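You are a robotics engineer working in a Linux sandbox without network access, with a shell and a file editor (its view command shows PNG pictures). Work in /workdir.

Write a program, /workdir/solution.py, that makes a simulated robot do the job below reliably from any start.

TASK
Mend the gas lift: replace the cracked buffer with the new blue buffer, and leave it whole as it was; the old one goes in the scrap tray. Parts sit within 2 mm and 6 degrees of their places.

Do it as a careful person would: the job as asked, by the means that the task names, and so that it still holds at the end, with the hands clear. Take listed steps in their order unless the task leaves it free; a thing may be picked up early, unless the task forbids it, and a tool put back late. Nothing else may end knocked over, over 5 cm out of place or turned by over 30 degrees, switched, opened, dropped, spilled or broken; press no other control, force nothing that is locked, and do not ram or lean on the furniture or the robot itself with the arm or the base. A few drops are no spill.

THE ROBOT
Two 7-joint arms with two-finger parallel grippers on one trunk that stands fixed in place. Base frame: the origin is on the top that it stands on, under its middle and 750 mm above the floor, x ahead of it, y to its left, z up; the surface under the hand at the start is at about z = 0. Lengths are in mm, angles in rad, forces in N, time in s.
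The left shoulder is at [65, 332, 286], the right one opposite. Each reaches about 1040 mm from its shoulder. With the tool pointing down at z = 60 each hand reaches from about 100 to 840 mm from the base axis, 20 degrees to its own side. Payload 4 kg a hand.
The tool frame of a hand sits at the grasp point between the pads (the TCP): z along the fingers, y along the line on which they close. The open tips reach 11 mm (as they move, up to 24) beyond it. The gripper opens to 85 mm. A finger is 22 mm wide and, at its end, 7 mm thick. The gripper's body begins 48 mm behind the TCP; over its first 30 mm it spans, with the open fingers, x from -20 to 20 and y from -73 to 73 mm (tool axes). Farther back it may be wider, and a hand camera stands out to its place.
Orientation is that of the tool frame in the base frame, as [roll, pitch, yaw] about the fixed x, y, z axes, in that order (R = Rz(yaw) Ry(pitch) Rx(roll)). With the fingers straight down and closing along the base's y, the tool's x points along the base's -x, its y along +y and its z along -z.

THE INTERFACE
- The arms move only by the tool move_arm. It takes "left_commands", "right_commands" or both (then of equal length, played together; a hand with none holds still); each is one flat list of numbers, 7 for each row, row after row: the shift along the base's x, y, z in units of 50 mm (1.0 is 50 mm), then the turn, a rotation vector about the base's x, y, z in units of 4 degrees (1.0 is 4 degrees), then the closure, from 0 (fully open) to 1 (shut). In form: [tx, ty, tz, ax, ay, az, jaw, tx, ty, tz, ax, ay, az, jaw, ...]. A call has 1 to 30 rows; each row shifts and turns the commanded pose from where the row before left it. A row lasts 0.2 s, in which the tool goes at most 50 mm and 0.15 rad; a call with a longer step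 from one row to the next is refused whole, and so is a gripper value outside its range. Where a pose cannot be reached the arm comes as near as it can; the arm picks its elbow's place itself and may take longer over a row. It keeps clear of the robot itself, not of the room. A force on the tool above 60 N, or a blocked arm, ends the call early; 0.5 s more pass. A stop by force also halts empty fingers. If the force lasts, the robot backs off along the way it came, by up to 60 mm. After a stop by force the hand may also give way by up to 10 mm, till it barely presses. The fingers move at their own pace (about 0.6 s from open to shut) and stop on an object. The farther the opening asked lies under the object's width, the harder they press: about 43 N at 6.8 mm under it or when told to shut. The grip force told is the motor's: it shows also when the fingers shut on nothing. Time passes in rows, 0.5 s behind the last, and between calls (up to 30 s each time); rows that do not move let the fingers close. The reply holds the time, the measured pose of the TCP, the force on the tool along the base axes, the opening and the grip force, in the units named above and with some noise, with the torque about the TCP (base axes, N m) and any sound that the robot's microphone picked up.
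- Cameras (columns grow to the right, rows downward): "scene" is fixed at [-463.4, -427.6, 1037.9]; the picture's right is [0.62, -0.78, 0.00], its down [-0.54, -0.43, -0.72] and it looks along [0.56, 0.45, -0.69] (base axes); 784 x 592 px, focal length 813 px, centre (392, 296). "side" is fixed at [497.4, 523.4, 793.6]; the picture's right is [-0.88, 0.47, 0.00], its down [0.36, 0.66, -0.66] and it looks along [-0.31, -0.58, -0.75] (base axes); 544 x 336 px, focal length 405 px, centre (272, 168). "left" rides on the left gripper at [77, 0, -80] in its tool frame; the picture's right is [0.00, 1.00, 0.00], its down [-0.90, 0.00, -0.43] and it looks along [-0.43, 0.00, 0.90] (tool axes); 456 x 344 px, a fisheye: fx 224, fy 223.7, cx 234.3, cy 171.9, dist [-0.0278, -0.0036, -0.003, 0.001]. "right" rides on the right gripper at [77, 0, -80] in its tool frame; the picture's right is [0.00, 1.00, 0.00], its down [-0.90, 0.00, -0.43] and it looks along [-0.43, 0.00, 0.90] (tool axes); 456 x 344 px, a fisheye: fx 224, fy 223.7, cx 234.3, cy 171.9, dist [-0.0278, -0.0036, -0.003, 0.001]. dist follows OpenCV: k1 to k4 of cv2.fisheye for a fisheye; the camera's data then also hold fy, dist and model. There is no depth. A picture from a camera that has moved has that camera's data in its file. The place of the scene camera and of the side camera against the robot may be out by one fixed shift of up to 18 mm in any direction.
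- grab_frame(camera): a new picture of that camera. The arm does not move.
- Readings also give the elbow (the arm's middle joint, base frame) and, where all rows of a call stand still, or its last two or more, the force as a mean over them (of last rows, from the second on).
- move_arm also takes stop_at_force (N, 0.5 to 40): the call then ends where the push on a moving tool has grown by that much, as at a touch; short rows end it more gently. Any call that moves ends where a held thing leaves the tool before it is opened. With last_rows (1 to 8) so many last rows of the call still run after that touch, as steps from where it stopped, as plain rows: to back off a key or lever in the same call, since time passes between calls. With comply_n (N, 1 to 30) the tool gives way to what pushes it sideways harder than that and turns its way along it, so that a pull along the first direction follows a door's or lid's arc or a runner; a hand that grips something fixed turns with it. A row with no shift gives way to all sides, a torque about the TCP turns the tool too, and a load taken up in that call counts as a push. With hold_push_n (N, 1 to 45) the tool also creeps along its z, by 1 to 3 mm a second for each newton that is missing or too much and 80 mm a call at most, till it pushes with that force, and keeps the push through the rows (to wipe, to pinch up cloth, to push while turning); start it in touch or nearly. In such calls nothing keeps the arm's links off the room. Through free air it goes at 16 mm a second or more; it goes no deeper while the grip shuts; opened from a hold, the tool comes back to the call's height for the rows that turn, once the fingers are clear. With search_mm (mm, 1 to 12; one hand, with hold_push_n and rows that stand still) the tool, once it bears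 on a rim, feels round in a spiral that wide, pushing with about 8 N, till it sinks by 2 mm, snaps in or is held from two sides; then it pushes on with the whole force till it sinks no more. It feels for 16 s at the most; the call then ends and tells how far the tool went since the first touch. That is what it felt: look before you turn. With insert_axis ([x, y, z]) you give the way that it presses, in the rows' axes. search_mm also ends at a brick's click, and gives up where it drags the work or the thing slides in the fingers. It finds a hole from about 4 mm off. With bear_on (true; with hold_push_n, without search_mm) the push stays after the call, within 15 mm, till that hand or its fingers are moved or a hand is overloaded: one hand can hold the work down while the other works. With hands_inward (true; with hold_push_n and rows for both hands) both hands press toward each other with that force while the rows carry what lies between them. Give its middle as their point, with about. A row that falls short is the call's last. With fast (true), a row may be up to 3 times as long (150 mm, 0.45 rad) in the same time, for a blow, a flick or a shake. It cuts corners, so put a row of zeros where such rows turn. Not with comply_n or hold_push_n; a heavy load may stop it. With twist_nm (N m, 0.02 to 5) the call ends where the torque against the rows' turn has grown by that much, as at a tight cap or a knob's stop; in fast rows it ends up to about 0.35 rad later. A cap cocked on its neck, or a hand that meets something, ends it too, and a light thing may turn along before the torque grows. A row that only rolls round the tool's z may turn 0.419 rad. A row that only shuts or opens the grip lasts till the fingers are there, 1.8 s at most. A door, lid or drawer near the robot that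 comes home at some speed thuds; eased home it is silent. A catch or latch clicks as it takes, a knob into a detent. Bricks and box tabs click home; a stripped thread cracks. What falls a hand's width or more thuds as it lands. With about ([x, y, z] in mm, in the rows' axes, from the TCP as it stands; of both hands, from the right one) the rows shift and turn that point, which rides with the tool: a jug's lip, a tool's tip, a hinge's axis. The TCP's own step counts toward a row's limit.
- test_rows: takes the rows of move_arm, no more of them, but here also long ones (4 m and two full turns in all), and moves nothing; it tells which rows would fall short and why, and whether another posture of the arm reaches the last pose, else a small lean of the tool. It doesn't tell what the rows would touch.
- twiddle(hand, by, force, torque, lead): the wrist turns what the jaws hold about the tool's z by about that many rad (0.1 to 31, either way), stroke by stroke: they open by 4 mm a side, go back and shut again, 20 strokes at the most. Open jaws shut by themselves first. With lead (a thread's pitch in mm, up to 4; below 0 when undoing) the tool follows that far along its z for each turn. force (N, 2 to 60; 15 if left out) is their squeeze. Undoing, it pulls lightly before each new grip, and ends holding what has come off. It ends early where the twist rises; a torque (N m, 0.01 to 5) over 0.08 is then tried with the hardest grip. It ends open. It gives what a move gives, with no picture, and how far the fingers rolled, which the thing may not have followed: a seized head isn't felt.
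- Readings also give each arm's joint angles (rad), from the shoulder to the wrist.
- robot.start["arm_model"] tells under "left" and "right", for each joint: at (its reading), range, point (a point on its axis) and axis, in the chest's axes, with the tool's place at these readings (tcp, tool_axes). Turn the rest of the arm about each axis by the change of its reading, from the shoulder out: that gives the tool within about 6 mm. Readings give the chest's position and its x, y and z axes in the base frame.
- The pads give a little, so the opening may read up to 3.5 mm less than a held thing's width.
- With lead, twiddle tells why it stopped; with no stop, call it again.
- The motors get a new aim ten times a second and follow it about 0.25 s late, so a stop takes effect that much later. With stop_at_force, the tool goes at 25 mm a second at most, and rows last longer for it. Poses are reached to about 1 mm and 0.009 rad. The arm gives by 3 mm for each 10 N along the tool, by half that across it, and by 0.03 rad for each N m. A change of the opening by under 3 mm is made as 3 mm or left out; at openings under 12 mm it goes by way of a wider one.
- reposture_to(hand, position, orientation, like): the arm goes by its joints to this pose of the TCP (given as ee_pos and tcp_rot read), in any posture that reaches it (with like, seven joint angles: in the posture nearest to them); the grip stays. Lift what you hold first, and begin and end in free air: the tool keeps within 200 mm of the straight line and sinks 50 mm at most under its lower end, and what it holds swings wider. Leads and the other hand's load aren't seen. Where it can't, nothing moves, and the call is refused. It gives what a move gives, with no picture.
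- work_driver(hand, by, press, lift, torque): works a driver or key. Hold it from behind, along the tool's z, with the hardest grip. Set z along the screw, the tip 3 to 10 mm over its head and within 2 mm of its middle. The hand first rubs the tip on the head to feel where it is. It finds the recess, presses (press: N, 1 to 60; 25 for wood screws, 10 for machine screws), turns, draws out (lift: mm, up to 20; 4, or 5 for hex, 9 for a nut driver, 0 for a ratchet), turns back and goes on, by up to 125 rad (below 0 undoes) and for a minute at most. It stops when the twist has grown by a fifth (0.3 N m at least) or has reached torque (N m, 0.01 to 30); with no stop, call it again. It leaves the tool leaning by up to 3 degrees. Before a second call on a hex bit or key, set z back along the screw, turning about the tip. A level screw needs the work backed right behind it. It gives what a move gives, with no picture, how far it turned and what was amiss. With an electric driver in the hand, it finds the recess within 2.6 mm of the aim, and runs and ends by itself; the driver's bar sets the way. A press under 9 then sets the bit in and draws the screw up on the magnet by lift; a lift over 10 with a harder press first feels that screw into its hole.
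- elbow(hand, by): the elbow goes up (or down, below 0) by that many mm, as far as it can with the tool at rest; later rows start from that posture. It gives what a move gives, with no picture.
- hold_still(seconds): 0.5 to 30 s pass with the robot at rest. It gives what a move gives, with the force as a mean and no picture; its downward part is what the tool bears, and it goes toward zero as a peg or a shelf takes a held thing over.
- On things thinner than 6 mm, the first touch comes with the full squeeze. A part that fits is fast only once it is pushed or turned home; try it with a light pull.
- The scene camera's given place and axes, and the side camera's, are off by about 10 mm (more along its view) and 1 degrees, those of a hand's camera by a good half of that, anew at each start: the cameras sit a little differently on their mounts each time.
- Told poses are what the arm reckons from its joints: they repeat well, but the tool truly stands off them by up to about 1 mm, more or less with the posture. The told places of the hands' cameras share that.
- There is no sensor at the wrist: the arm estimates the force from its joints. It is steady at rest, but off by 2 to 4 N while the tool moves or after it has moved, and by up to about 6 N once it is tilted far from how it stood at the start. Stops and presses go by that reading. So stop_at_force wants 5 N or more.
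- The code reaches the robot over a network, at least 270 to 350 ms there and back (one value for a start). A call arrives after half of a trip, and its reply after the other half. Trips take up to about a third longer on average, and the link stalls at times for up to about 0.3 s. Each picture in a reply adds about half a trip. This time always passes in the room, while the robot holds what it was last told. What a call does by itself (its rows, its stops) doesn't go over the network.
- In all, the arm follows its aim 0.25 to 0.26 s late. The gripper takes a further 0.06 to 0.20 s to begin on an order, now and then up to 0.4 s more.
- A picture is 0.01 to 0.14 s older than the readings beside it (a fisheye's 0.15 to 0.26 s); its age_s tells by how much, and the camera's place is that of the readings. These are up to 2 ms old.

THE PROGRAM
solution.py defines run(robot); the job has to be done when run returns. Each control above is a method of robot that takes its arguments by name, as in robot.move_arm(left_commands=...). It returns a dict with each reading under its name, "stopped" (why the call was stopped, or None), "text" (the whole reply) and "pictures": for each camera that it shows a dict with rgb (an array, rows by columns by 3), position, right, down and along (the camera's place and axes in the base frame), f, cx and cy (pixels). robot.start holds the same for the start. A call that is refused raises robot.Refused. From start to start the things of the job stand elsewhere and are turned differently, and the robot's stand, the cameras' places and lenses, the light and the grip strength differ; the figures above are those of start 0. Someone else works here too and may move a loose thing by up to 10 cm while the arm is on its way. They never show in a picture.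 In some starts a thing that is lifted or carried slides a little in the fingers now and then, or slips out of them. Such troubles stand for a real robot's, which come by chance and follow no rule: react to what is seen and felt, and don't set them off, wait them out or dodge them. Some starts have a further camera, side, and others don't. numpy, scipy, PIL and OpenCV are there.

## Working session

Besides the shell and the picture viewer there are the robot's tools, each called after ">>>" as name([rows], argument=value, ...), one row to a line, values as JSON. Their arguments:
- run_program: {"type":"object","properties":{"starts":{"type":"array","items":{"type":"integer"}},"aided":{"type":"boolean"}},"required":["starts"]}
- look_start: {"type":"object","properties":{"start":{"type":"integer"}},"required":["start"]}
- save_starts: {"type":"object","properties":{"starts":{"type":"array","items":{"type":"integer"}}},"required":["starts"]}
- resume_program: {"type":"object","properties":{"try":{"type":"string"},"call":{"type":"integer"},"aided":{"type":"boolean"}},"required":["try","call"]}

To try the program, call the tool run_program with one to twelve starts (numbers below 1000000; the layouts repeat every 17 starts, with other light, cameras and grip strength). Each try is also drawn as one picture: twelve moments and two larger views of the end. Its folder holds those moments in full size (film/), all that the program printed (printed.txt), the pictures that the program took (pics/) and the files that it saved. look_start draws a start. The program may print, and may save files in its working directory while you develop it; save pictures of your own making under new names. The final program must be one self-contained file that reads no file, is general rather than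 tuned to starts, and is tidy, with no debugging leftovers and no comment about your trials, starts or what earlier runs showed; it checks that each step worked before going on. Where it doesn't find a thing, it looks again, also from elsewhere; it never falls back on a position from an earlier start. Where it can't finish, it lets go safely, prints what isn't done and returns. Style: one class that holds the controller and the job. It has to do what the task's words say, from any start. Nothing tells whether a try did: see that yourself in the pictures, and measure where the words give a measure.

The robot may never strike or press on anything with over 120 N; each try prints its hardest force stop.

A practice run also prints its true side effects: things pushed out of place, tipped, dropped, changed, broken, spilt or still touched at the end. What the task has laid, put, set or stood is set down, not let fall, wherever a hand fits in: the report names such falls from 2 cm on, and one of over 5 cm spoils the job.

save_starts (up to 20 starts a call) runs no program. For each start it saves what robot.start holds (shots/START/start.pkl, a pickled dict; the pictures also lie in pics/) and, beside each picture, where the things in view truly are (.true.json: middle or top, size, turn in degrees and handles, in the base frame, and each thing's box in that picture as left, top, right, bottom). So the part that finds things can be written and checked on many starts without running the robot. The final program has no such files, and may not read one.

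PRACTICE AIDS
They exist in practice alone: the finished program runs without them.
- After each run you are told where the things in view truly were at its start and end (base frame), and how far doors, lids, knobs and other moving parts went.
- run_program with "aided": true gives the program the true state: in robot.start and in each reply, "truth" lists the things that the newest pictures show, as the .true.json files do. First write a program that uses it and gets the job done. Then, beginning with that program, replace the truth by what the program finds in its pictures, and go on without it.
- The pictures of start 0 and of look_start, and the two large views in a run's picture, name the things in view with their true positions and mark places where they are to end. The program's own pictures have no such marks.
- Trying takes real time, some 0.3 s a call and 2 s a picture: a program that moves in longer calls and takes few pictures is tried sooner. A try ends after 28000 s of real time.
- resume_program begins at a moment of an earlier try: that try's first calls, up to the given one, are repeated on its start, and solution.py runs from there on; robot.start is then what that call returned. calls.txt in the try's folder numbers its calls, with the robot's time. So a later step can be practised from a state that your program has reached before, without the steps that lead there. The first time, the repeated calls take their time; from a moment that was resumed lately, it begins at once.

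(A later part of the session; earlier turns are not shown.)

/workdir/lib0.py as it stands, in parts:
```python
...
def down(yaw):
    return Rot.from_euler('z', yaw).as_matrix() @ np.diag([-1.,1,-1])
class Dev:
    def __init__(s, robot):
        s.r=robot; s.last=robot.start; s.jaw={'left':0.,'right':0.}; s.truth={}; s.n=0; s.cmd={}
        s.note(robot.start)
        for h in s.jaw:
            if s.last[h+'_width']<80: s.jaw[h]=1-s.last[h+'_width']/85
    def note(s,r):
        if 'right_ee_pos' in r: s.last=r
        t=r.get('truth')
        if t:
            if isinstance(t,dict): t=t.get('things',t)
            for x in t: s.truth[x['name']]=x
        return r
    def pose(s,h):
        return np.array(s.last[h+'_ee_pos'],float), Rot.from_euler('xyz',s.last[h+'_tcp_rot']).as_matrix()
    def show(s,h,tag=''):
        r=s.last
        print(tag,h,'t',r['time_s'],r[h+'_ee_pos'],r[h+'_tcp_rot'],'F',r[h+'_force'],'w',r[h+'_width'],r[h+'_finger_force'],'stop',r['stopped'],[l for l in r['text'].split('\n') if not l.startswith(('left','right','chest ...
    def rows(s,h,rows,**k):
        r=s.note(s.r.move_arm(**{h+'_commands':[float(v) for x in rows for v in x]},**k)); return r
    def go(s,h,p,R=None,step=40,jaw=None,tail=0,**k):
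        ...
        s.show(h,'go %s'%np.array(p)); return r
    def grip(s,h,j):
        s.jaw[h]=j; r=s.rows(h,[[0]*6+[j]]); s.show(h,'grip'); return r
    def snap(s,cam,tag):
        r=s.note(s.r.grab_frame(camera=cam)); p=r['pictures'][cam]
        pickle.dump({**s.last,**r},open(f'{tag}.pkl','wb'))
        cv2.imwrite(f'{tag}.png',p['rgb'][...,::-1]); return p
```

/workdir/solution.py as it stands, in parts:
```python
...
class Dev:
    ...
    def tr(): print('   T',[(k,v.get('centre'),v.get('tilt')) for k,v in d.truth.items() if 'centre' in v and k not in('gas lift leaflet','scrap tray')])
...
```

View /workdir/v/a.png

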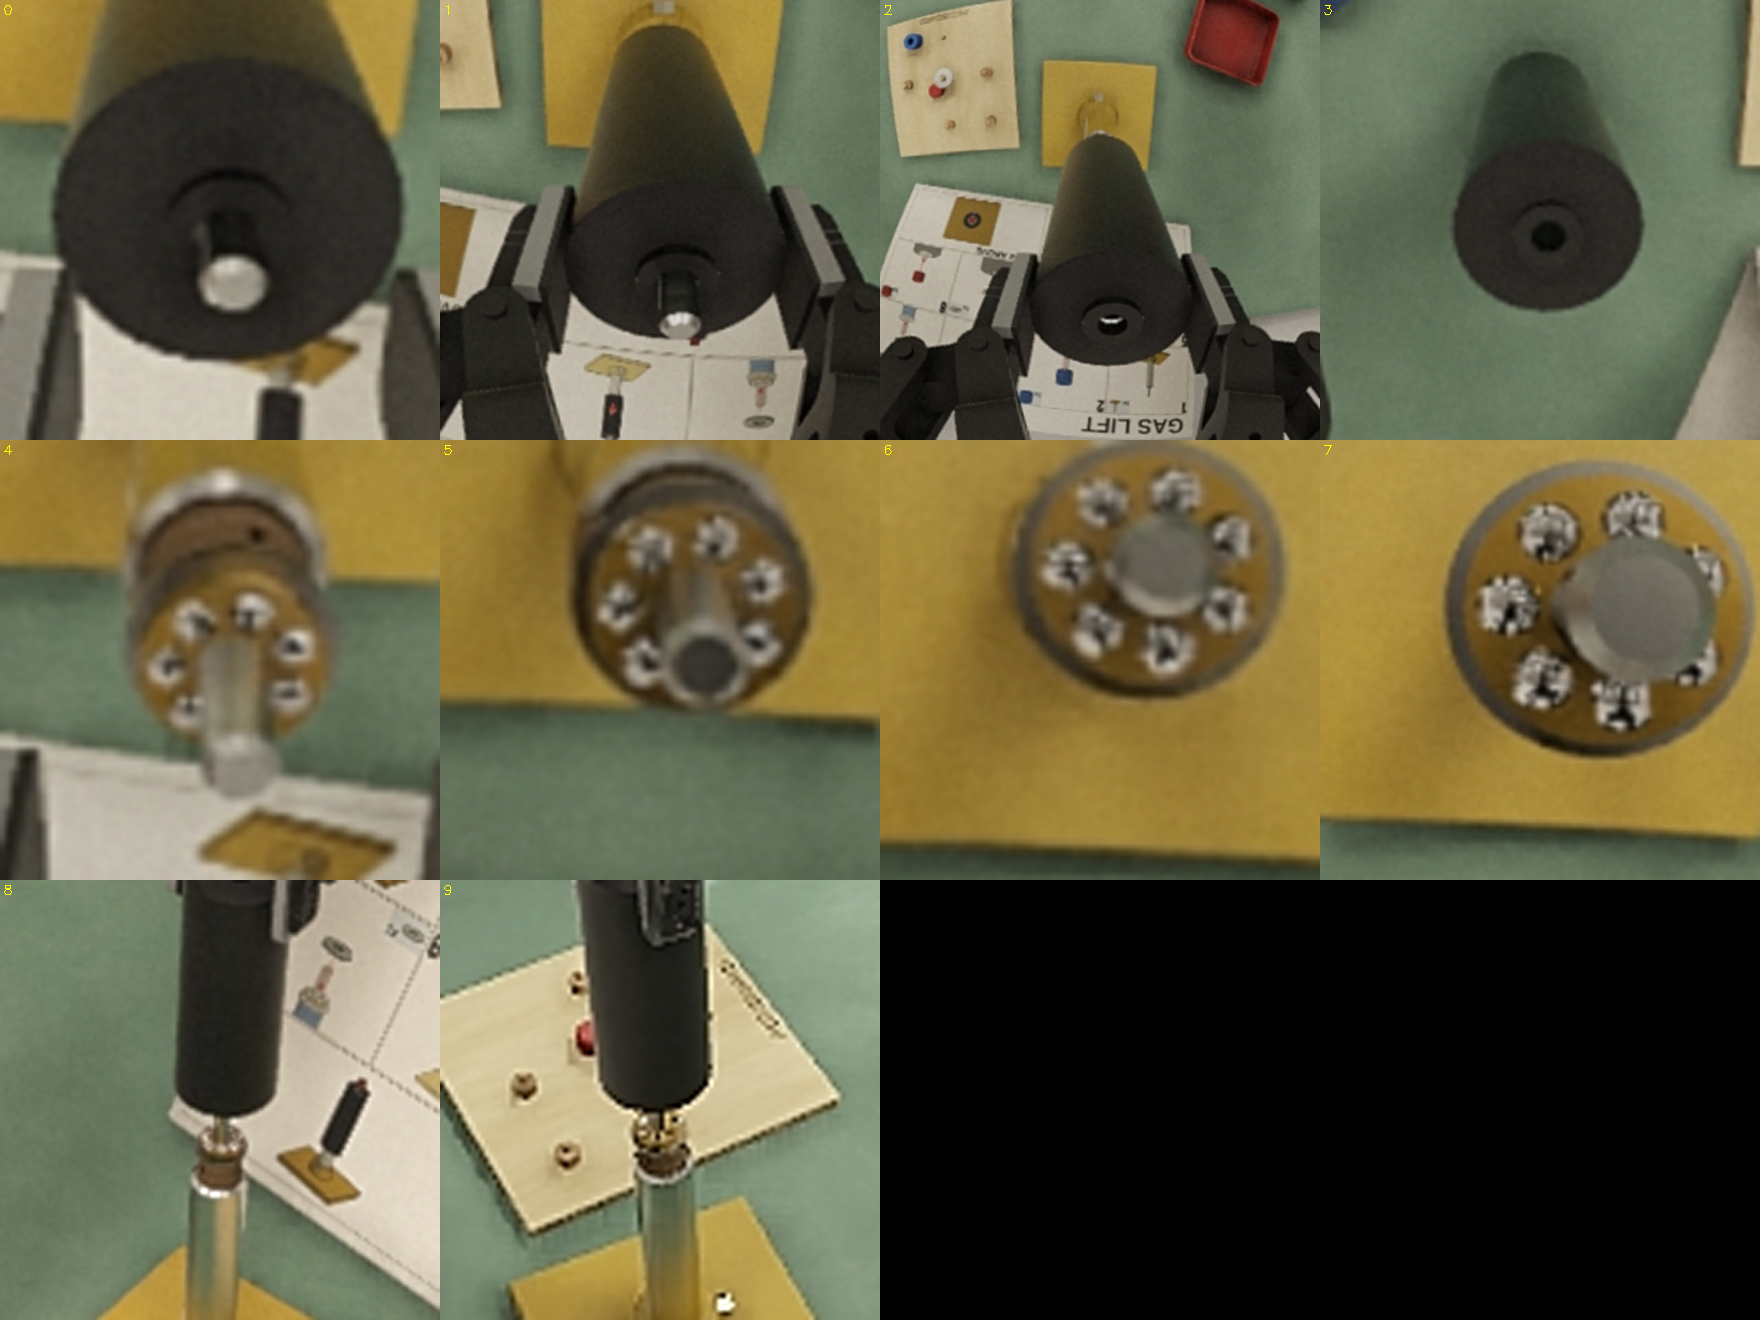

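```bash
cd /workdir; cat runs/006_start0/calls.txt | awk '$2>148 && $2<176'; python3 - <<'E'
s=open('lib0.py').read()
s=s.replace("s.jaw[h]=1-s.last[h+'_width']/85","s.jaw[h]=1. if s.last[h+'_finger_force']>5 else 1-s.last[h+'_width']/85")
s=s.replace("    def grip(","""    def tr(s,*names):
        print('   T',[(t['name'],t.get('centre'),t.get('tilt')) for t in s.seen if any(n in t['name'] for n in names)])
    def still(s,h,t):
        s.note(s.r.hold_still(seconds=t)); s.show(h,'still')
    def grip(""")
s=s.replace("            for x in t: s.truth","            s.seen=t\n            for x in t: s.truth")
s=s.replace("'stop',r['stopped'],[l for l in r['text'].split('\\n') if not l.startswith(('left','right','chest','time_s'))])","[l[:110] for l in r['text'].split('\\n') if not l.startswith(('left','right','chest','time_s'))])")
open('lib0.py','w').write(s)
E
cat > e5.py <<'E'
def run(robot):
    d=Dev(robot); h='right'
    d.show(h)
    d.go(h,[330,-330,350]); 
    for i in range(4): d.still(h,30)
    d.go(h,[330,-330,135])
    d.still(h,10); d.snap(h,'a0')
    d.go(h,[330,-330,120],step=1,stop_at_force=5)
    for i in range(3): d.still(h,2)
    d.snap(h,'a1')
    d.go(h,[330,-330,160],step=4); d.snap(h,'a2'); d.snap('scene','s2'); d.tr('washer')
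    d.go(h,[330,-330,135]); d.go(h,[330,-330,120],step=1,stop_at_force=5)
    d.grip(h,0.25)
    for i in range(2): d.still(h,2)
    d.grip(h,1);  d.go(h,[330,-330,160],step=4); d.snap(h,'a3'); d.snap('scene','s3'); d.tr('washer')
    d.go(h,[400,-330,160],step=20); d.snap(h,'a4'); d.tr('washer')
E
cat lib0.py e5.py > solution.py
```

```text
103 148.6 s move_arm
104 148.9 s grab_frame
105 150.5 s move_arm
106 151.9 s move_arm
107 153.9 s move_arm
108 154.2 s grab_frame
109 156.2 s move_arm
110 156.6 s grab_frame
111 160.4 s move_arm
112 160.8 s grab_frame
113 161.3 s grab_frame
114 161.8 s grab_frame
115 165.6 s move_arm
116 168.5 s move_arm
117 171.8 s move_arm
118 173.2 s move_arm
119 174.4 s move_arm
120 174.8 s grab_frame
```

>>> resume_program(try="006_start0", call=114, aided=true)

```text
start 0: the program ran to its end; ended at 336 s after 27 calls; force stops 0; side effects: gl tube is still touched; picture: runs/007_start0/film.png
truly, at the start (base frame, mm): gas lift stand middle [309.0, 57.0, 105.0], turned -92.0 degrees; blue buffer middle [189.0, -187.0, 18.0], turned 158.0 degrees; outer tube middle [309.0, 57.0, 130.0], turned -92.0 degrees; thrust washer middle [309.0, 57.0, 197.0], turned -92.0 degrees; retaining cap middle [309.0, 57.0, 206.0], turned -92.0 degrees; scrap top [188.0, 229.0, 4.0], turned -104.0 degrees; gas lift leaflet middle [530.0, -26.0, 133.0], turned -100.0 degrees; peg board middle [253.0, -142.0, 13.0], turned -89.0 degrees
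truly, at the end (base frame, mm): gas lift stand middle [309.0, 57.0, 105.0], turned -92.0 degrees; blue buffer middle [189.0, -187.0, 18.0], turned 158.0 degrees; thrust washer middle [309.0, 58.0, 181.0], turned -92.0 degrees; ball bearing middle [309.0, 58.0, 185.0], turned -92.0 degrees; thrust washer middle [186.0, -445.0, 3.0], turned 71.0 degrees; outer tube middle [401.0, -330.0, 98.0], turned -93.0 degrees; thrust washer middle [247.0, -142.0, 20.0], turned -94.0 degrees; retaining cap middle [263.0, -155.0, 16.0], turned -109.0 degrees; cracked buffer middle [309.0, 58.0, 171.0], turned -92.0 degrees; scrap top [188.0, 229.0, 4.0], turned -104.0 degrees; peg board middle [253.0, -142.0, 13.0], turned -89.0 degrees; stool cover middle [170.0, -533.0, 21.0], its own corners [[64.0, -498.0, 1.0], [159.0, -609.0, 7.0], [186.0, -559.0, 59.0], [237.0, -389.0, 1.0]], 25% lying open; gas lift leaflet middle [530.0, -26.0, 133.0], turned -100.0 degrees
['heard: thud']
still right t 226.5 [329.5, -329.2, 349.3] [3.14, 0.0, 3.14] F [1.5, 0.1, -2.4] w 49.9 42.6 []
still right t 257.4 [329.5, -329.2, 349.3] [3.14, 0.0, 3.14] F [1.2, 0.2, -2.5] w 49.9 42.4 []
still right t 288.2 [329.5, -329.2, 349.3] [3.14, 0.0, 3.14] F [1.3, 0.4, -2.6] w 49.9 42.9 []
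go [ 330 -330  135] right t 290.4 [329.6, -329.6, 134.9] [-3.141, 0.0, 3.14] F [1.8, -0.8, -4.4] w 49.9 42.3 []
still right t 301.2 [329.8, -329.6, 135.0] [-3.141, 0.0, 3.14] F [1.7, -0.9, -4.5] w 49.9 42.5 []
go [ 330 -330  120] right t 304.5 [329.9, -329.6, 127.4] [-3.141, 0.0, 3.14] F [1.2, -0.9, -4.7] w 49.9 42.9 ['stopped in row 10 (right hand): the force on the tool changed by as much as was asked; the commanded pose now ']
still right t 307.4 [330.0, -329.6, 127.5] [-3.141, 0.0, 3.14] F [1.2, -0.9, -4.7] w 49.9 42.7 []
still right t 310.2 [330.0, -329.6, 127.5] [-3.141, 0.0, 3.14] F [1.1, -1.0, -4.8] w 49.9 43.1 []
still right t 313.0 [330.0, -329.6, 127.5] [-3.141, 0.0, 3.14] F [1.2, -1.0, -4.8] w 49.9 42.3 []
go [ 330 -330  160] right t 316.1 [329.2, -330.0, 160.2] [3.141, 0.002, 3.138] F [0.0, 0.8, -5.8] w 49.9 42.6 []
   T [('thrust washer', [309.0, 58.0, 181.0], 0), ('thrust washer', [186.0, -445.0, 3.0], 1), ('thrust washer', [247.0, -142.0, 20.0], 13)]
go [ 330 -330  135] right t 318.3 [328.9, -329.3, 134.6] [3.141, 0.0, 3.14] F [-1.0, -0.6, -2.1] w 49.9 42.8 []
go [ 330 -330  120] right t 321.2 [329.9, -329.8, 127.5] [3.141, 0.0, 3.14] F [3.1, -2.0, -2.4] w 49.9 43.1 ['stopped in row 10 (right hand): the force on the tool changed by as much as was asked; the commanded pose now ']
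grip right t 322.5 [330.0, -329.8, 127.6] [3.141, 0.0, 3.14] F [2.6, -0.5, 0.5] w 64.3 0.0 []
still right t 325.3 [329.9, -329.8, 127.6] [3.141, 0.0, 3.14] F [2.6, -0.5, 0.4] w 64.3 0.0 []
still right t 328.2 [329.9, -329.8, 127.6] [3.141, 0.0, 3.14] F [2.7, -0.5, 0.5] w 64.3 0.0 []
grip right t 330.1 [330.0, -329.9, 127.5] [3.139, 0.0, 3.14] F [2.6, -0.1, 1.0] w 49.9 43.0 []
go [ 330 -330  160] right t 332.8 [330.0, -329.7, 159.8] [3.139, 0.002, 3.138] F [2.5, -1.0, -7.1] w 49.9 42.3 []
   T [('thrust washer', [309.0, 58.0, 181.0], 0), ('thrust washer', [186.0, -445.0, 3.0], 1), ('thrust washer', [247.0, -142.0, 20.0], 13)]
go [ 400 -330  160] right t 335.5 [400.1, -329.3, 159.8] [3.139, 0.0, 3.14] F [1.2, 0.0, -3.9] w 49.9 43.0 []
   T [('thrust washer', [309.0, 58.0, 181.0], 0), ('thrust washer', [186.0, -445.0, 3.0], 1), ('thrust washer', [247.0, -142.0, 20.0], 13)]
```

```bash
cd /workdir; cat $(ls -d runs/* | tail -1)/printed.txt | cut -c1-200 | head -14
```

```text
 right t 161.8 [308.7, 57.3, 350.5] [-3.14, 0.0, 3.14] F [2.7, 1.3, -4.5] w 49.9 42.2 ['taken']
go [ 330 -330  350] right t 164.9 [329.2, -329.9, 349.3] [3.14, 0.0, 3.14] F [2.0, 0.2, -3.0] w 49.9 42.8 []
still right t 195.7 [329.5, -329.2, 349.3] [3.14, 0.0, 3.14] F [1.6, 0.1, -2.2] w 49.9 42.8 ['heard: thud']
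still right t 226.5 [329.5, -329.2, 349.3] [3.14, 0.0, 3.14] F [1.5, 0.1, -2.4] w 49.9 42.6 []
still right t 257.4 [329.5, -329.2, 349.3] [3.14, 0.0, 3.14] F [1.2, 0.2, -2.5] w 49.9 42.4 []
still right t 288.2 [329.5, -329.2, 349.3] [3.14, 0.0, 3.14] F [1.3, 0.4, -2.6] w 49.9 42.9 []
go [ 330 -330  135] right t 290.4 [329.6, -329.6, 134.9] [-3.141, 0.0, 3.14] F [1.8, -0.8, -4.4] w 49.9 42.3 []
still right t 301.2 [329.8, -329.6, 135.0] [-3.141, 0.0, 3.14] F [1.7, -0.9, -4.5] w 49.9 42.5 []
go [ 330 -330  120] right t 304.5 [329.9, -329.6, 127.4] [-3.141, 0.0, 3.14] F [1.2, -0.9, -4.7] w 49.9 42.9 ['stopped in row 10 (right hand): the force on the tool changed by as much as was asked; th
still right t 307.4 [330.0, -329.6, 127.5] [-3.141, 0.0, 3.14] F [1.2, -0.9, -4.7] w 49.9 42.7 []
still right t 310.2 [330.0, -329.6, 127.5] [-3.141, 0.0, 3.14] F [1.1, -1.0, -4.8] w 49.9 43.1 []
still right t 313.0 [330.0, -329.6, 127.5] [-3.141, 0.0, 3.14] F [1.2, -1.0, -4.8] w 49.9 42.3 []
go [ 330 -330  160] right t 316.1 [329.2, -330.0, 160.2] [3.141, 0.002, 3.138] F [0.0, 0.8, -5.8] w 49.9 42.6 []
   T [('thrust washer', [309.0, 58.0, 181.0], 0), ('thrust washer', [186.0, -445.0, 3.0], 1), ('thrust washer', [247.0, -142.0, 20.0], 13)]
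```

```bash
cd /workdir; cat > e6.py <<'E'
def run(robot):
    d=Dev(robot); h='right'
    quiet=d.show; d.show=lambda *a:None
    def heard(): return [l for l in d.last['text'].split('\n') if 'heard' in l or 'left the' in l or 'slip' in l]
    c=np.array(d.truth['retaining cap']['centre'][:2])
    d.go('left',[250,450,450])
    d.go(h,[*(c-[0,80]),330],down(0),jaw=1-40/85); d.snap(h,'a')
    b=d.truth['peg board']; Rb=Rot.from_euler('z',b['yaw'],degrees=True).as_matrix()[:2,:2]
    peg=lambda u,v:np.array(b['centre'][:2])+Rb@[u,v]
    d.go(h,[*c,270]); d.go(h,[*c,225]); d.grip(h,1)
    F=[]
    for z in range(226,245,1):
        d.go(h,[*c,z]); F.append((d.last[h+'_force'][2],d.last[h+'_ee_pos'][2]))
        if heard(): break
    print('pull',F[-3:],heard())
    def park(q):
        d.go(h,[*c,250],step=10); d.go(h,[*q,250]); d.go(h,[*q,55]); d.go(h,[*q,35],step=1.5,stop_at_force=5); quiet(h,'parked')
        d.grip(h,1-36/85); d.go(h,[*q,250]); d.go(h,[*c,250])
    park(peg(-60,-6))
    d.go(h,[*c,218.5]); d.grip(h,1); quiet(h,'washer'); park(peg(-60,59))
    d.grip(h,0.15); d.go(h,[*c,192]); d.grip(h,1)
    t0=d.last['time_s']
    d.go(h,[*c,192+125],step=15); quiet(h,'up')
    for i in range(60):
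        if heard(): break
        d.still(h,0.5 if i<30 else 2)
    print('HEARD',heard(),d.last['time_s']-t0)
    d.go(h,[*c,380],step=15); d.go(h,[*(c+[0,-60]),380]); d.snap(h,'b'); d.snap('scene','s'); d.tr('washer','bear','cap','stand')
E
cat lib0.py e6.py > solution.py
```

```text
(no output)
```

>>> run_program(starts=[0,1,4,6,9,10,17,18], aided=true)

```text
start 0: the program ran to its end; ended at 180 s after 95 calls; force stops 2, the hardest at 99 N; side effects: none; picture: runs/008_start0/film.png
truly, at the start (base frame, mm): gas lift stand middle [309.0, 57.0, 105.0], turned -92.0 degrees; blue buffer middle [189.0, -187.0, 18.0], turned 158.0 degrees; outer tube middle [309.0, 57.0, 130.0], turned -92.0 degrees; thrust washer middle [309.0, 57.0, 197.0], turned -92.0 degrees; retaining cap middle [309.0, 57.0, 206.0], turned -92.0 degrees; scrap top [188.0, 229.0, 4.0], turned -104.0 degrees; gas lift leaflet middle [530.0, -26.0, 133.0], turned -100.0 degrees; peg board middle [253.0, -142.0, 13.0], turned -89.0 degrees
truly, at the end (base frame, mm): gas lift stand middle [310.0, -81.0, 109.0], turned -104.0 degrees; blue buffer middle [167.0, -246.0, 18.0], turned 149.0 degrees; outer tube middle [311.0, -79.0, 135.0], turned -106.0 degrees; thrust washer middle [312.0, -75.0, 201.0], turned -136.0 degrees; retaining cap middle [237.0, -164.0, 25.0], turned -120.0 degrees; scrap top [188.0, 229.0, 4.0], turned -104.0 degrees; gas lift leaflet middle [530.0, -26.0, 133.0], turned -100.0 degrees; peg board middle [234.0, -223.0, 13.0], turned -97.0 degrees
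pull [(-10.1, 225.1), (-13.4, 225.1), (1.8, 233.5)] ['heard: pop']
parked right t 23.5 [245.1, -81.8, 44.2] [3.14, 0.002, 3.137] F [2.6, -0.5, 0.6] w 19.9 42.9 ['stopped in row 10 (right hand): the force on the tool changed by as much as was asked; the commanded pose now ']
washer right t 31.9 [309.3, 53.8, 223.2] [3.133, 0.004, 3.138] F [-0.4, -6.6, 7.1] w 14.8 42.8 []
parked right t 38.5 [311.7, -53.9, 219.3] [3.109, 0.01, -3.141] F [1.3, -1.9, 2.8] w 0.0 34.4 ['stops so far: 2, the hardest at 99 N', 'stopped in row 3 (right hand): the force on the tool changed by as much as was asked; the commanded pose now l']
up right t 50.6 [308.1, 54.0, 315.8] [3.112, 0.011, -3.14] F [1.6, -2.1, 0.2] w 0.0 34.3 ['stops so far: 2, the hardest at 99 N']
HEARD [] 128.1
   T [('gas lift stand', [310.0, -81.0, 109.0], 4), ('thrust washer', [312.0, -75.0, 201.0], 4), ('retaining cap', [237.0, -164.0, 25.0], 0)]

start 1: the program ran to its end; ended at 185 s after 96 calls; force stops 0; side effects: gl tube is still touched; picture: runs/008_start1/film.png
truly, at the start (base frame, mm): gas lift stand middle [327.0, -82.0, 105.0], turned -76.0 degrees; blue buffer middle [294.0, -322.0, 18.0], turned -61.0 degrees; outer tube middle [327.0, -82.0, 130.0], turned -76.0 degrees; thrust washer middle [327.0, -82.0, 197.0], turned -76.0 degrees; retaining cap middle [327.0, -82.0, 206.0], turned -76.0 degrees; scrap top [229.0, 87.0, 4.0], turned -78.0 degrees
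truly, at the end (base frame, mm): gas lift stand middle [325.0, -82.0, 105.0], turned -75.0 degrees; blue buffer middle [294.0, -322.0, 18.0], turned -61.0 degrees; thrust washer middle [325.0, -82.0, 181.0], turned -78.0 degrees; ball bearing middle [325.0, -82.0, 185.0], turned -78.0 degrees; outer tube middle [326.0, -143.0, 319.0], turned -75.0 degrees; thrust washer middle [326.0, -143.0, 385.0], turned -74.0 degrees; retaining cap middle [268.0, -225.0, 25.0], turned -76.0 degrees; cracked buffer middle [325.0, -82.0, 171.0], turned -78.0 degrees; scrap top [229.0, 87.0, 4.0], turned -78.0 degrees; gas lift leaflet middle [583.0, -39.0, 133.0], turned -79.0 degrees; peg board middle [271.0, -286.0, 13.0], turned -92.0 degrees; orange work t-shirt middle [183.0, 492.0, 44.0], its own corners (two of the hem, then the upper outer ends) [[190.0, 398.0, 3.0], [164.0, 502.0, 2.0], [311.0, 411.0, 12.0], [123.0, 423.0, 1.0]], the middle of its top edge [215.0, 602.0, 5.0], 12% lying open; scrap tray middle [229.0, 87.0, 15.0], turned -78.0 degrees
pull [(-12.8, 224.7), (-16.3, 224.7), (0.2, 230.3)] ['heard: pop']
parked right t 25.7 [268.2, -224.8, 43.8] [-3.138, -0.004, 3.142] F [-1.1, -1.6, 2.9] w 19.3 37.2 ['stopped in row 10 (right hand): the force on the tool changed by as much as was asked; the commanded pose now ']
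washer right t 34.8 [327.8, -78.5, 223.4] [3.138, 0.002, -3.141] F [-1.7, 3.2, 7.7] w 15.1 36.7 []
parked right t 42.4 [331.0, -226.6, 48.6] [-3.14, -0.002, -3.141] F [0.6, -1.4, -0.2] w 0.0 29.7 ['stopped in row 7 (right hand): the force on the tool changed by as much as was asked; the commanded pose now l']
up right t 56.3 [326.6, -83.1, 317.3] [-3.142, -0.002, 3.142] F [-0.5, 0.7, -4.1] w 48.4 36.8 []
HEARD [] 127.1
   T [('gas lift stand', [325.0, -82.0, 105.0], 0), ('thrust washer', [325.0, -82.0, 181.0], 0), ('ball bearing', [325.0, -82.0, 185.0], 0), ('thrust washer', [326.0, -143.0, 385.0], 0), ('retaining cap', [268.0, -225.0, 25.0], 0)]

start 4: the program ran to its end; ended at 186 s after 95 calls; force stops 0; side effects: gl tube is still touched; picture: runs/008_start4/film.png
truly, at the start (base frame, mm): gas lift stand middle [389.0, -167.0, 105.0], turned -33.0 degrees; blue buffer middle [472.0, -416.0, 18.0], turned -71.0 degrees; outer tube middle [389.0, -167.0, 130.0], turned -33.0 degrees; thrust washer middle [389.0, -167.0, 197.0], turned -33.0 degrees; retaining cap middle [389.0, -167.0, 206.0], turned -33.0 degrees; scrap top [203.0, -123.0, 4.0], turned -38.0 degrees; gas lift leaflet middle [525.0, 16.0, 133.0], turned -43.0 degrees; peg board middle [484.0, -350.0, 13.0], turned -45.0 degrees
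truly, at the end (base frame, mm): gas lift stand middle [389.0, -167.0, 105.0], turned -33.0 degrees; blue buffer middle [472.0, -416.0, 18.0], turned -71.0 degrees; thrust washer middle [389.0, -167.0, 181.0], turned -33.0 degrees; ball bearing middle [389.0, -168.0, 185.0], turned -32.0 degrees; thrust washer middle [388.0, -227.0, 377.0], turned -34.0 degrees; outer tube middle [389.0, -227.0, 318.0], turned -34.0 degrees; thrust washer middle [485.0, -265.0, 19.0], turned -33.0 degrees; retaining cap middle [438.0, -312.0, 25.0], turned -33.0 degrees; cracked buffer middle [389.0, -167.0, 171.0], turned -33.0 degrees; scrap top [203.0, -123.0, 4.0], turned -38.0 degrees; gas lift leaflet middle [525.0, 16.0, 133.0], turned -43.0 degrees; peg board middle [484.0, -350.0, 13.0], turned -45.0 degrees; scrap tray middle [203.0, -123.0, 15.0], turned -38.0 degrees
pull [(-5.9, 225.4), (-9.2, 225.4), (0.2, 230.3)] ['heard: pop']
parked right t 23.2 [437.2, -311.1, 44.5] [3.14, -0.002, -3.14] F [0.7, -0.2, 0.7] w 20.0 50.1 ['stopped in row 10 (right hand): the force on the tool changed by as much as was asked; the commanded pose now ']
washer right t 30.8 [388.5, -166.5, 218.5] [3.14, -0.002, -3.14] F [-0.8, -0.6, 0.1] w 26.0 49.9 []
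parked right t 41.0 [483.7, -265.1, 40.8] [3.14, -0.002, -3.14] F [0.5, 1.1, 2.5] w 26.0 49.9 ['stopped in row 13 (right hand): the force on the tool changed by as much as was asked; the commanded pose now ']
up right t 54.9 [388.4, -166.9, 317.4] [3.138, -0.002, -3.14] F [-0.5, 0.2, -4.4] w 50.1 50.0 []
HEARD [] 129.3
   T [('gas lift stand', [389.0, -167.0, 105.0], 0), ('thrust washer', [389.0, -167.0, 181.0], 0), ('ball bearing', [389.0, -168.0, 185.0], 0), ('thrust washer', [388.0, -227.0, 377.0], 1), ('thrust washer', [485.0, -265.0, 19.0], 0), ('retaining cap', [438.0, -312.0, 25.0], 0)]

start 6: the program ran to its end; ended at 192 s after 94 calls; force stops 0; side effects: gl tube is still touched; picture: runs/008_start6/film.png
truly, at the start (base frame, mm): gas lift stand middle [320.0, 109.0, 105.0], turned -78.0 degrees; blue buffer middle [258.0, -165.0, 18.0], turned 129.0 degrees; outer tube middle [320.0, 109.0, 130.0], turned -78.0 degrees; thrust washer middle [320.0, 109.0, 197.0], turned -78.0 degrees; retaining cap middle [320.0, 109.0, 206.0], turned -78.0 degrees; scrap top [227.0, 292.0, 4.0], turned -75.0 degrees; gas lift leaflet middle [575.0, 65.0, 133.0], turned -86.0 degrees; scrap tray middle [227.0, 292.0, 15.0], turned -75.0 degrees; peg board middle [315.0, -89.0, 13.0], turned -92.0 degrees
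truly, at the end (base frame, mm): gas lift stand middle [318.0, 104.0, 105.0], turned -75.0 degrees; blue buffer middle [258.0, -165.0, 18.0], turned 129.0 degrees; thrust washer middle [318.0, 104.0, 181.0], turned -75.0 degrees; thrust washer middle [318.0, 103.0, 189.0], turned -76.0 degrees; outer tube middle [317.0, 49.0, 318.0], turned -75.0 degrees; thrust washer middle [317.0, 48.0, 384.0], turned -81.0 degrees; retaining cap middle [312.0, -29.0, 25.0], turned -77.0 degrees; cracked buffer middle [318.0, 104.0, 171.0], turned -76.0 degrees; scrap top [227.0, 292.0, 4.0], turned -75.0 degrees; gas lift leaflet middle [575.0, 65.0, 133.0], turned -86.0 degrees; peg board middle [315.0, -89.0, 13.0], turned -92.0 degrees
pull [(-3.7, 224.8), (-6.9, 224.8), (0.9, 232.0)] ['heard: pop']
parked right t 22.9 [311.6, -28.7, 44.0] [-3.14, -0.002, 3.138] F [0.5, 0.8, 0.0] w 19.4 44.1 ['stopped in row 11 (right hand): the force on the tool changed by as much as was asked; the commanded pose now ']
washer right t 36.7 [319.7, 112.3, 222.2] [3.131, 0.003, 3.139] F [-2.3, 3.4, 6.3] w 15.5 43.8 []
parked right t 44.7 [376.0, -30.7, 48.7] [-3.141, 0.0, 3.14] F [-3.6, -0.4, 1.0] w 0.0 35.8 ['stopped in row 8 (right hand): the force on the tool changed by as much as was asked; the commanded pose now l']
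up right t 58.4 [320.1, 106.7, 316.3] [-3.135, 0.0, -3.138] F [1.0, -0.7, -3.3] w 48.2 43.7 []
HEARD [] 131.2
   T [('gas lift stand', [318.0, 104.0, 105.0], 0), ('thrust washer', [318.0, 104.0, 181.0], 0), ('thrust washer', [318.0, 103.0, 189.0], 0), ('thrust washer', [317.0, 48.0, 384.0], 0), ('retaining cap', [312.0, -29.0, 25.0], 0)]

start 9: the program ran to its end; ended at 191 s after 98 calls; force stops 0; side effects: gl tube is still touched; picture: runs/008_start9/film.png
truly, at the start (base frame, mm): gas lift stand middle [290.0, -85.0, 105.0], turned -109.0 degrees; blue buffer middle [275.0, -348.0, 18.0], turned 137.0 degrees; outer tube middle [290.0, -85.0, 130.0], turned -109.0 degrees; thrust washer middle [290.0, -85.0, 197.0], turned -109.0 degrees; retaining cap middle [290.0, -85.0, 206.0], turned -109.0 degrees; scrap top [271.0, 88.0, 4.0], turned -90.0 degrees; gas lift leaflet middle [582.0, -21.0, 133.0], turned -88.0 degrees; scrap tray middle [271.0, 88.0, 15.0], turned -90.0 degrees
truly, at the end (base frame, mm): gas lift stand middle [290.0, -85.0, 105.0], turned -109.0 degrees; blue buffer middle [275.0, -348.0, 18.0], turned 137.0 degrees; thrust washer middle [290.0, -85.0, 181.0], turned -108.0 degrees; ball bearing middle [290.0, -86.0, 185.0], turned -108.0 degrees; thrust washer middle [291.0, -85.0, 189.0], turned 12.0 degrees; outer tube middle [290.0, -145.0, 318.0], turned -109.0 degrees; thrust washer middle [371.0, -234.0, 19.0], turned -110.0 degrees; retaining cap middle [305.0, -233.0, 25.0], turned -107.0 degrees; cracked buffer middle [290.0, -85.0, 171.0], turned -109.0 degrees; scrap top [271.0, 88.0, 4.0], turned -90.0 degrees; peg board middle [310.0, -293.0, 13.0], turned -91.0 degrees; orange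 work t-shirt middle [183.0, 492.0, 44.0], its own corners (two of the hem, then the upper outer ends) [[190.0, 398.0, 3.0], [164.0, 502.0, 2.0], [311.0, 411.0, 12.0], [123.0, 423.0, 1.0]], the middle of its top edge [215.0, 602.0, 5.0], 12% lying open; gas lift leaflet middle [582.0, -21.0, 133.0], turned -88.0 degrees; scrap tray middle [271.0, 88.0, 15.0], turned -90.0 degrees
pull [(-8.5, 225.4), (-11.0, 225.4), (0.4, 233.3)] ['heard: pop']
parked right t 27.1 [305.2, -233.1, 44.3] [3.138, 0.0, 3.14] F [-0.1, -0.1, 0.0] w 19.6 37.7 ['stopped in row 10 (right hand): the force on the tool changed by as much as was asked; the commanded pose now ']
washer right t 36.7 [290.4, -84.9, 218.8] [3.14, 0.002, 3.14] F [-0.8, -0.8, 0.8] w 25.6 37.3 []
parked right t 45.7 [370.6, -233.6, 41.2] [3.14, 0.002, 3.14] F [0.3, -0.3, 2.0] w 25.6 37.9 ['stopped in row 13 (right hand): the force on the tool changed by as much as was asked; the commanded pose now ']
up right t 58.7 [290.0, -84.8, 316.8] [3.138, 0.002, 3.14] F [0.2, 0.7, -3.4] w 49.2 38.0 []
HEARD [] 131.1
   T [('gas lift stand', [290.0, -85.0, 105.0], 0), ('thrust washer', [290.0, -85.0, 181.0], 0), ('ball bearing', [290.0, -86.0, 185.0], 0), ('thrust washer', [291.0, -85.0, 189.0], 0), ('thrust washer', [371.0, -234.0, 19.0], 0), ('retaining cap', [305.0, -233.0, 25.0], 0)]

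start 10: the program ran to its end; ended at 185 s after 93 calls; force stops 0; side effects: gl tube is still touched; picture: runs/008_start10/film.png
truly, at the start (base frame, mm): gas lift stand middle [227.0, -86.0, 105.0], turned -67.0 degrees; blue buffer middle [249.0, -347.0, 18.0], turned 36.0 degrees; outer tube middle [227.0, -86.0, 130.0], turned -67.0 degrees; thrust washer middle [227.0, -86.0, 197.0], turned -67.0 degrees; retaining cap middle [227.0, -86.0, 206.0], turned -67.0 degrees; scrap top [246.0, 90.0, 4.0], turned -79.0 degrees; gas lift leaflet middle [568.0, -21.0, 133.0], turned -102.0 degrees; scrap tray middle [246.0, 90.0, 15.0], turned -79.0 degrees
truly, at the end (base frame, mm): gas lift stand middle [227.0, -86.0, 105.0], turned -67.0 degrees; blue buffer middle [249.0, -347.0, 18.0], turned 36.0 degrees; thrust washer middle [227.0, -86.0, 181.0], turned -69.0 degrees; ball bearing middle [227.0, -85.0, 185.0], turned -66.0 degrees; thrust washer middle [227.0, -146.0, 377.0], turned -68.0 degrees; outer tube middle [227.0, -147.0, 318.0], turned -68.0 degrees; thrust washer middle [164.0, -97.0, 15.0], turned 45.0 degrees; retaining cap middle [289.0, -229.0, 25.0], turned -67.0 degrees; cracked buffer middle [227.0, -86.0, 171.0], turned -69.0 degrees; scrap top [246.0, 90.0, 4.0], turned -79.0 degrees; peg board middle [295.0, -290.0, 13.0], turned -90.0 degrees; orange work t-shirt middle [182.0, 492.0, 44.0], its own corners (two of the hem, then the upper outer ends) [[190.0, 398.0, 3.0], [164.0, 502.0, 2.0], [311.0, 411.0, 12.0], [123.0, 423.0, 1.0]], the middle of its top edge [214.0, 602.0, 5.0], 12% lying open; scrap tray middle [246.0, 90.0, 15.0], turned -79.0 degrees
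pull [(-3.1, 225.4), (-6.5, 225.4), (-0.4, 227.7)] ['heard: pop']
parked right t 23.9 [289.5, -229.1, 44.4] [-3.14, 0.0, -3.141] F [2.5, 0.2, -2.0] w 19.7 44.2 ['stopped in row 10 (right hand): the force on the tool changed by as much as was asked; the commanded pose now ']
washer right t 32.2 [227.4, -86.3, 219.3] [3.138, 0.003, -3.142] F [-0.3, 5.6, -1.3] w 25.5 43.7 []
parked right t 39.9 [354.4, -230.3, 48.7] [-3.14, 0.0, 3.14] F [2.3, 1.4, -0.5] w 0.0 33.3 ['stopped in row 6 (right hand): the force on the tool changed by as much as was asked; the commanded pose now l']
up right t 52.9 [226.9, -86.6, 316.5] [-3.141, 0.002, 3.14] F [0.8, 1.6, -5.8] w 49.6 43.8 []
HEARD [] 130.7
   T [('gas lift stand', [227.0, -86.0, 105.0], 0), ('thrust washer', [227.0, -86.0, 181.0], 0), ('ball bearing', [227.0, -85.0, 185.0], 0), ('thrust washer', [227.0, -146.0, 377.0], 0), ('thrust washer', [164.0, -97.0, 15.0], 0), ('retaining cap', [289.0, -229.0, 25.0], 0)]

start 17: the program ran to its end; ended at 186 s after 103 calls; force stops 0; side effects: gl tube is still touched; picture: runs/008_start17/film.png
truly, at the start (base frame, mm): gas lift stand middle [309.0, 57.0, 105.0], turned -92.0 degrees; blue buffer middle [189.0, -187.0, 18.0], turned 158.0 degrees; outer tube middle [309.0, 57.0, 130.0], turned -92.0 degrees; thrust washer middle [309.0, 57.0, 197.0], turned -92.0 degrees; retaining cap middle [309.0, 57.0, 206.0], turned -92.0 degrees; scrap top [188.0, 229.0, 4.0], turned -104.0 degrees; gas lift leaflet middle [530.0, -26.0, 133.0], turned -100.0 degrees; peg board middle [253.0, -142.0, 13.0], turned -89.0 degrees
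truly, at the end (base frame, mm): gas lift stand middle [309.0, 57.0, 105.0], turned -93.0 degrees; blue buffer middle [189.0, -187.0, 18.0], turned 158.0 degrees; thrust washer middle [309.0, 57.0, 181.0], turned -92.0 degrees; ball bearing middle [309.0, 58.0, 185.0], turned -91.0 degrees; thrust washer middle [309.0, 58.0, 206.0], turned -29.0 degrees; outer tube middle [310.0, -3.0, 317.0], turned -93.0 degrees; thrust washer middle [311.0, -82.0, 19.0], turned -94.0 degrees; retaining cap middle [245.0, -82.0, 25.0], turned -93.0 degrees; cracked buffer middle [309.0, 57.0, 171.0], turned -92.0 degrees; scrap top [188.0, 229.0, 4.0], turned -104.0 degrees; gas lift leaflet middle [530.0, -26.0, 133.0], turned -100.0 degrees; peg board middle [253.0, -142.0, 13.0], turned -89.0 degrees
pull [(-19.9, 225.6), (-20.3, 225.8), (-0.4, 238.6)] ['heard: pop']
parked right t 29.8 [245.9, -81.6, 43.9] [3.141, -0.003, 3.138] F [0.6, 2.9, 1.2] w 20.0 43.0 ['stopped in row 10 (right hand): the force on the tool changed by as much as was asked; the commanded pose now ']
washer right t 36.9 [308.8, 56.8, 219.2] [3.141, -0.003, 3.138] F [0.8, 3.8, 0.8] w 26.0 43.0 []
parked right t 45.7 [310.6, -81.4, 41.0] [-3.14, -0.003, 3.138] F [0.6, 1.5, -0.9] w 26.0 43.0 ['stopped in row 14 (right hand): the force on the tool changed by as much as was asked; the commanded pose now ']
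up right t 57.6 [309.0, 57.1, 317.8] [-3.14, -0.003, 3.138] F [0.9, 2.9, -5.5] w 50.0 42.9 []
HEARD [] 126.80000000000001
   T [('gas lift stand', [309.0, 57.0, 105.0], 0), ('thrust washer', [309.0, 57.0, 181.0], 0), ('ball bearing', [309.0, 58.0, 185.0], 0), ('thrust washer', [309.0, 58.0, 206.0], 37), ('thrust washer', [311.0, -82.0, 19.0], 0), ('retaining cap', [245.0, -82.0, 25.0], 0)]

start 18: the program ran to its end; ended at 182 s after 97 calls; force stops 0; side effects: gl tube is still touched; picture: runs/008_start18/film.png
truly, at the start (base frame, mm): gas lift stand middle [327.0, -82.0, 105.0], turned -76.0 degrees; blue buffer middle [294.0, -322.0, 18.0], turned -61.0 degrees; outer tube middle [327.0, -82.0, 130.0], turned -76.0 degrees; thrust washer middle [327.0, -82.0, 197.0], turned -76.0 degrees; retaining cap middle [327.0, -82.0, 206.0], turned -76.0 degrees; scrap top [229.0, 88.0, 4.0], turned -78.0 degrees; gas lift leaflet middle [583.0, -39.0, 133.0], turned -79.0 degrees; scrap tray middle [229.0, 88.0, 15.0], turned -78.0 degrees; peg board middle [271.0, -286.0, 13.0], turned -91.0 degrees
truly, at the end (base frame, mm): gas lift stand middle [327.0, -82.0, 105.0], turned -76.0 degrees; blue buffer middle [294.0, -321.0, 18.0], turned -61.0 degrees; thrust washer middle [326.0, -82.0, 181.0], turned -75.0 degrees; ball bearing middle [323.0, -88.0, 193.0], turned -31.0 degrees; thrust washer middle [326.0, -82.0, 203.0], turned 140.0 degrees; outer tube middle [327.0, -141.0, 318.0], turned -76.0 degrees; thrust washer middle [331.0, -226.0, 19.0], turned -76.0 degrees; retaining cap middle [266.0, -226.0, 25.0], turned -76.0 degrees; cracked buffer middle [326.0, -82.0, 171.0], turned -75.0 degrees; scrap top [229.0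, 88.0, 4.0], turned -78.0 degrees; gas lift leaflet middle [583.0, -39.0, 133.0], turned -79.0 degrees; peg board middle [271.0, -286.0, 13.0], turned -91.0 degrees; orange work t-shirt middle [182.0, 492.0, 44.0], its own corners (two of the hem, then the upper outer ends) [[190.0, 398.0, 3.0], [164.0, 502.0, 2.0], [311.0, 411.0, 12.0], [123.0, 423.0, 1.0]], the middle of its top edge [214.0, 602.0, 5.0], 12% lying open; scrap tray middle [229.0, 88.0, 15.0], turned -78.0 degrees
pull [(-10.5, 225.6), (-13.6, 225.6), (-1.6, 232.4)] ['heard: pop']
parked right t 25.7 [266.5, -226.2, 44.1] [3.141, 0.0, 3.14] F [0.3, 0.0, 1.2] w 19.2 44.0 ['stopped in row 10 (right hand): the force on the tool changed by as much as was asked; the commanded pose now ']
washer right t 33.0 [326.5, -82.0, 218.7] [-3.14, 0.0, 3.14] F [-0.5, -1.0, 0.0] w 25.2 44.2 []
parked right t 41.4 [330.9, -226.9, 40.9] [-3.142, 0.0, 3.142] F [-1.1, -0.8, 0.4] w 25.2 43.5 ['stopped in row 12 (right hand): the force on the tool changed by as much as was asked; the commanded pose now ']
up right t 55.4 [326.5, -82.1, 317.3] [-3.14, 0.0, 3.142] F [-1.2, 0.3, -4.4] w 48.5 43.1 []
HEARD [] 125.69999999999999
   T [('gas lift stand', [327.0, -82.0, 105.0], 0), ('thrust washer', [326.0, -82.0, 181.0], 0), ('ball bearing', [323.0, -88.0, 193.0], 90), ('thrust washer', [326.0, -82.0, 203.0], 159), ('thrust washer', [331.0, -226.0, 19.0], 0), ('retaining cap', [266.0, -226.0, 25.0], 0)]
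```

```bash
cd /workdir
awk '$2>44 && $2<58' runs/008_start4/calls.txt
cat > e7.py <<'E'
def run(robot):
    d=Dev(robot); h='right'; d.show=lambda *a:None
    c=d.pose(h)[0][:2]; c=np.array([388.7,-167.])
    def chk(t):
        d.snap(h,'x'); print(t,d.last['time_s'],d.last['stopped'],[(x['name'][:6],x['centre'],x['tilt']) for x in d.seen if ('washer' in x['name'] or 'bear' in x['name']) and x['centre'][2]>100])
    d.go(h,[*c,250]); chk('start')
    def shake(v,n=3,**k):
        v=np.array(v)/50; rows=[]
        for i in range(n): rows+=[[*v,0,0,0,1],[0]*6+[1],[*-v,0,0,0,1],[0]*6+[1]]
        d.rows(h,rows,**k); chk(('shake',v*50,k))
    shake([0,0,10]); shake([0,0,25]); shake([0,0,49]); shake([0,0,25],fast=True); shake([0,0,60],fast=True)
    d.rows(h,[[0,0,0,0,0,5,1],[0,0,0,0,0,-5,1]]*4); chk('twist')
    shake([0,9,0]);
    shake([0,13,0]);
    for i in range(5):
        for k in range(4): d.still(h,30)
        chk('wait')
E
cat lib0.py e7.py > solution.py
```

```text
26 45.0 s move_arm
27 47.4 s move_arm
28 48.8 s move_arm
29 50.3 s move_arm
30 52.2 s move_arm
31 54.9 s move_arm
32 56.3 s hold_still
33 57.7 s hold_still
```

>>> resume_program(try="008_start4", call=30, aided=true)

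```text
start 4: the program ran to its end; ended at 704 s after 43 calls; force stops 0; side effects: gl tube is still touched; picture: runs/009_start4/film.png
truly, at the start (base frame, mm): gas lift stand middle [389.0, -167.0, 105.0], turned -33.0 degrees; blue buffer middle [472.0, -416.0, 18.0], turned -71.0 degrees; outer tube middle [389.0, -167.0, 130.0], turned -33.0 degrees; thrust washer middle [389.0, -167.0, 197.0], turned -33.0 degrees; retaining cap middle [389.0, -167.0, 206.0], turned -33.0 degrees; scrap top [203.0, -123.0, 4.0], turned -38.0 degrees; gas lift leaflet middle [525.0, 16.0, 133.0], turned -43.0 degrees; peg board middle [484.0, -350.0, 13.0], turned -45.0 degrees
truly, at the end (base frame, mm): gas lift stand middle [390.0, -167.0, 105.0], turned -33.0 degrees; blue buffer middle [472.0, -416.0, 18.0], turned -71.0 degrees; outer tube middle [390.0, -167.0, 189.0], turned -36.0 degrees; thrust washer middle [485.0, -265.0, 19.0], turned -33.0 degrees; retaining cap middle [438.0, -312.0, 25.0], turned -33.0 degrees; scrap top [203.0, -123.0, 4.0], turned -38.0 degrees; gas lift leaflet middle [525.0, 16.0, 133.0], turned -43.0 degrees; scrap tray middle [203.0, -123.0, 15.0], turned -38.0 degrees; peg board middle [484.0, -350.0, 13.0], turned -45.0 degrees
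start 53.7 None [('thrust', [389.0, -167.0, 248.0], 0)]
('shake', array([ 0.,  0., 10.]), {}) 57.5 None [('thrust', [389.0, -167.0, 247.0], 0)]
('shake', array([ 0.,  0., 25.]), {}) 61.3 None [('thrust', [389.0, -167.0, 248.0], 0)]
('shake', array([ 0.,  0., 49.]), {}) 65.0 None [('thrust', [389.0, -167.0, 247.0], 0)]
('shake', array([ 0.,  0., 25.]), {'fast': True}) 68.9 None [('thrust', [389.0, -167.0, 248.0], 0)]
('shake', array([ 0.,  0., 60.]), {'fast': True}) 72.7 None [('thrust', [389.0, -167.0, 248.0], 1)]
twist 75.7 None [('thrust', [389.0, -167.0, 248.0], 0)]
('shake', array([0., 9., 0.]), {}) 79.5 None [('thrust', [389.0, -167.0, 248.0], 1)]
('shake', array([ 0., 13.,  0.]), {}) 83.3 None [('thrust', [389.0, -167.0, 247.0], 1)]
wait 207.2 None []
wait 331.2 None []
wait 455.1 None []
wait 579.1 None []
wait 703.0 None []
```

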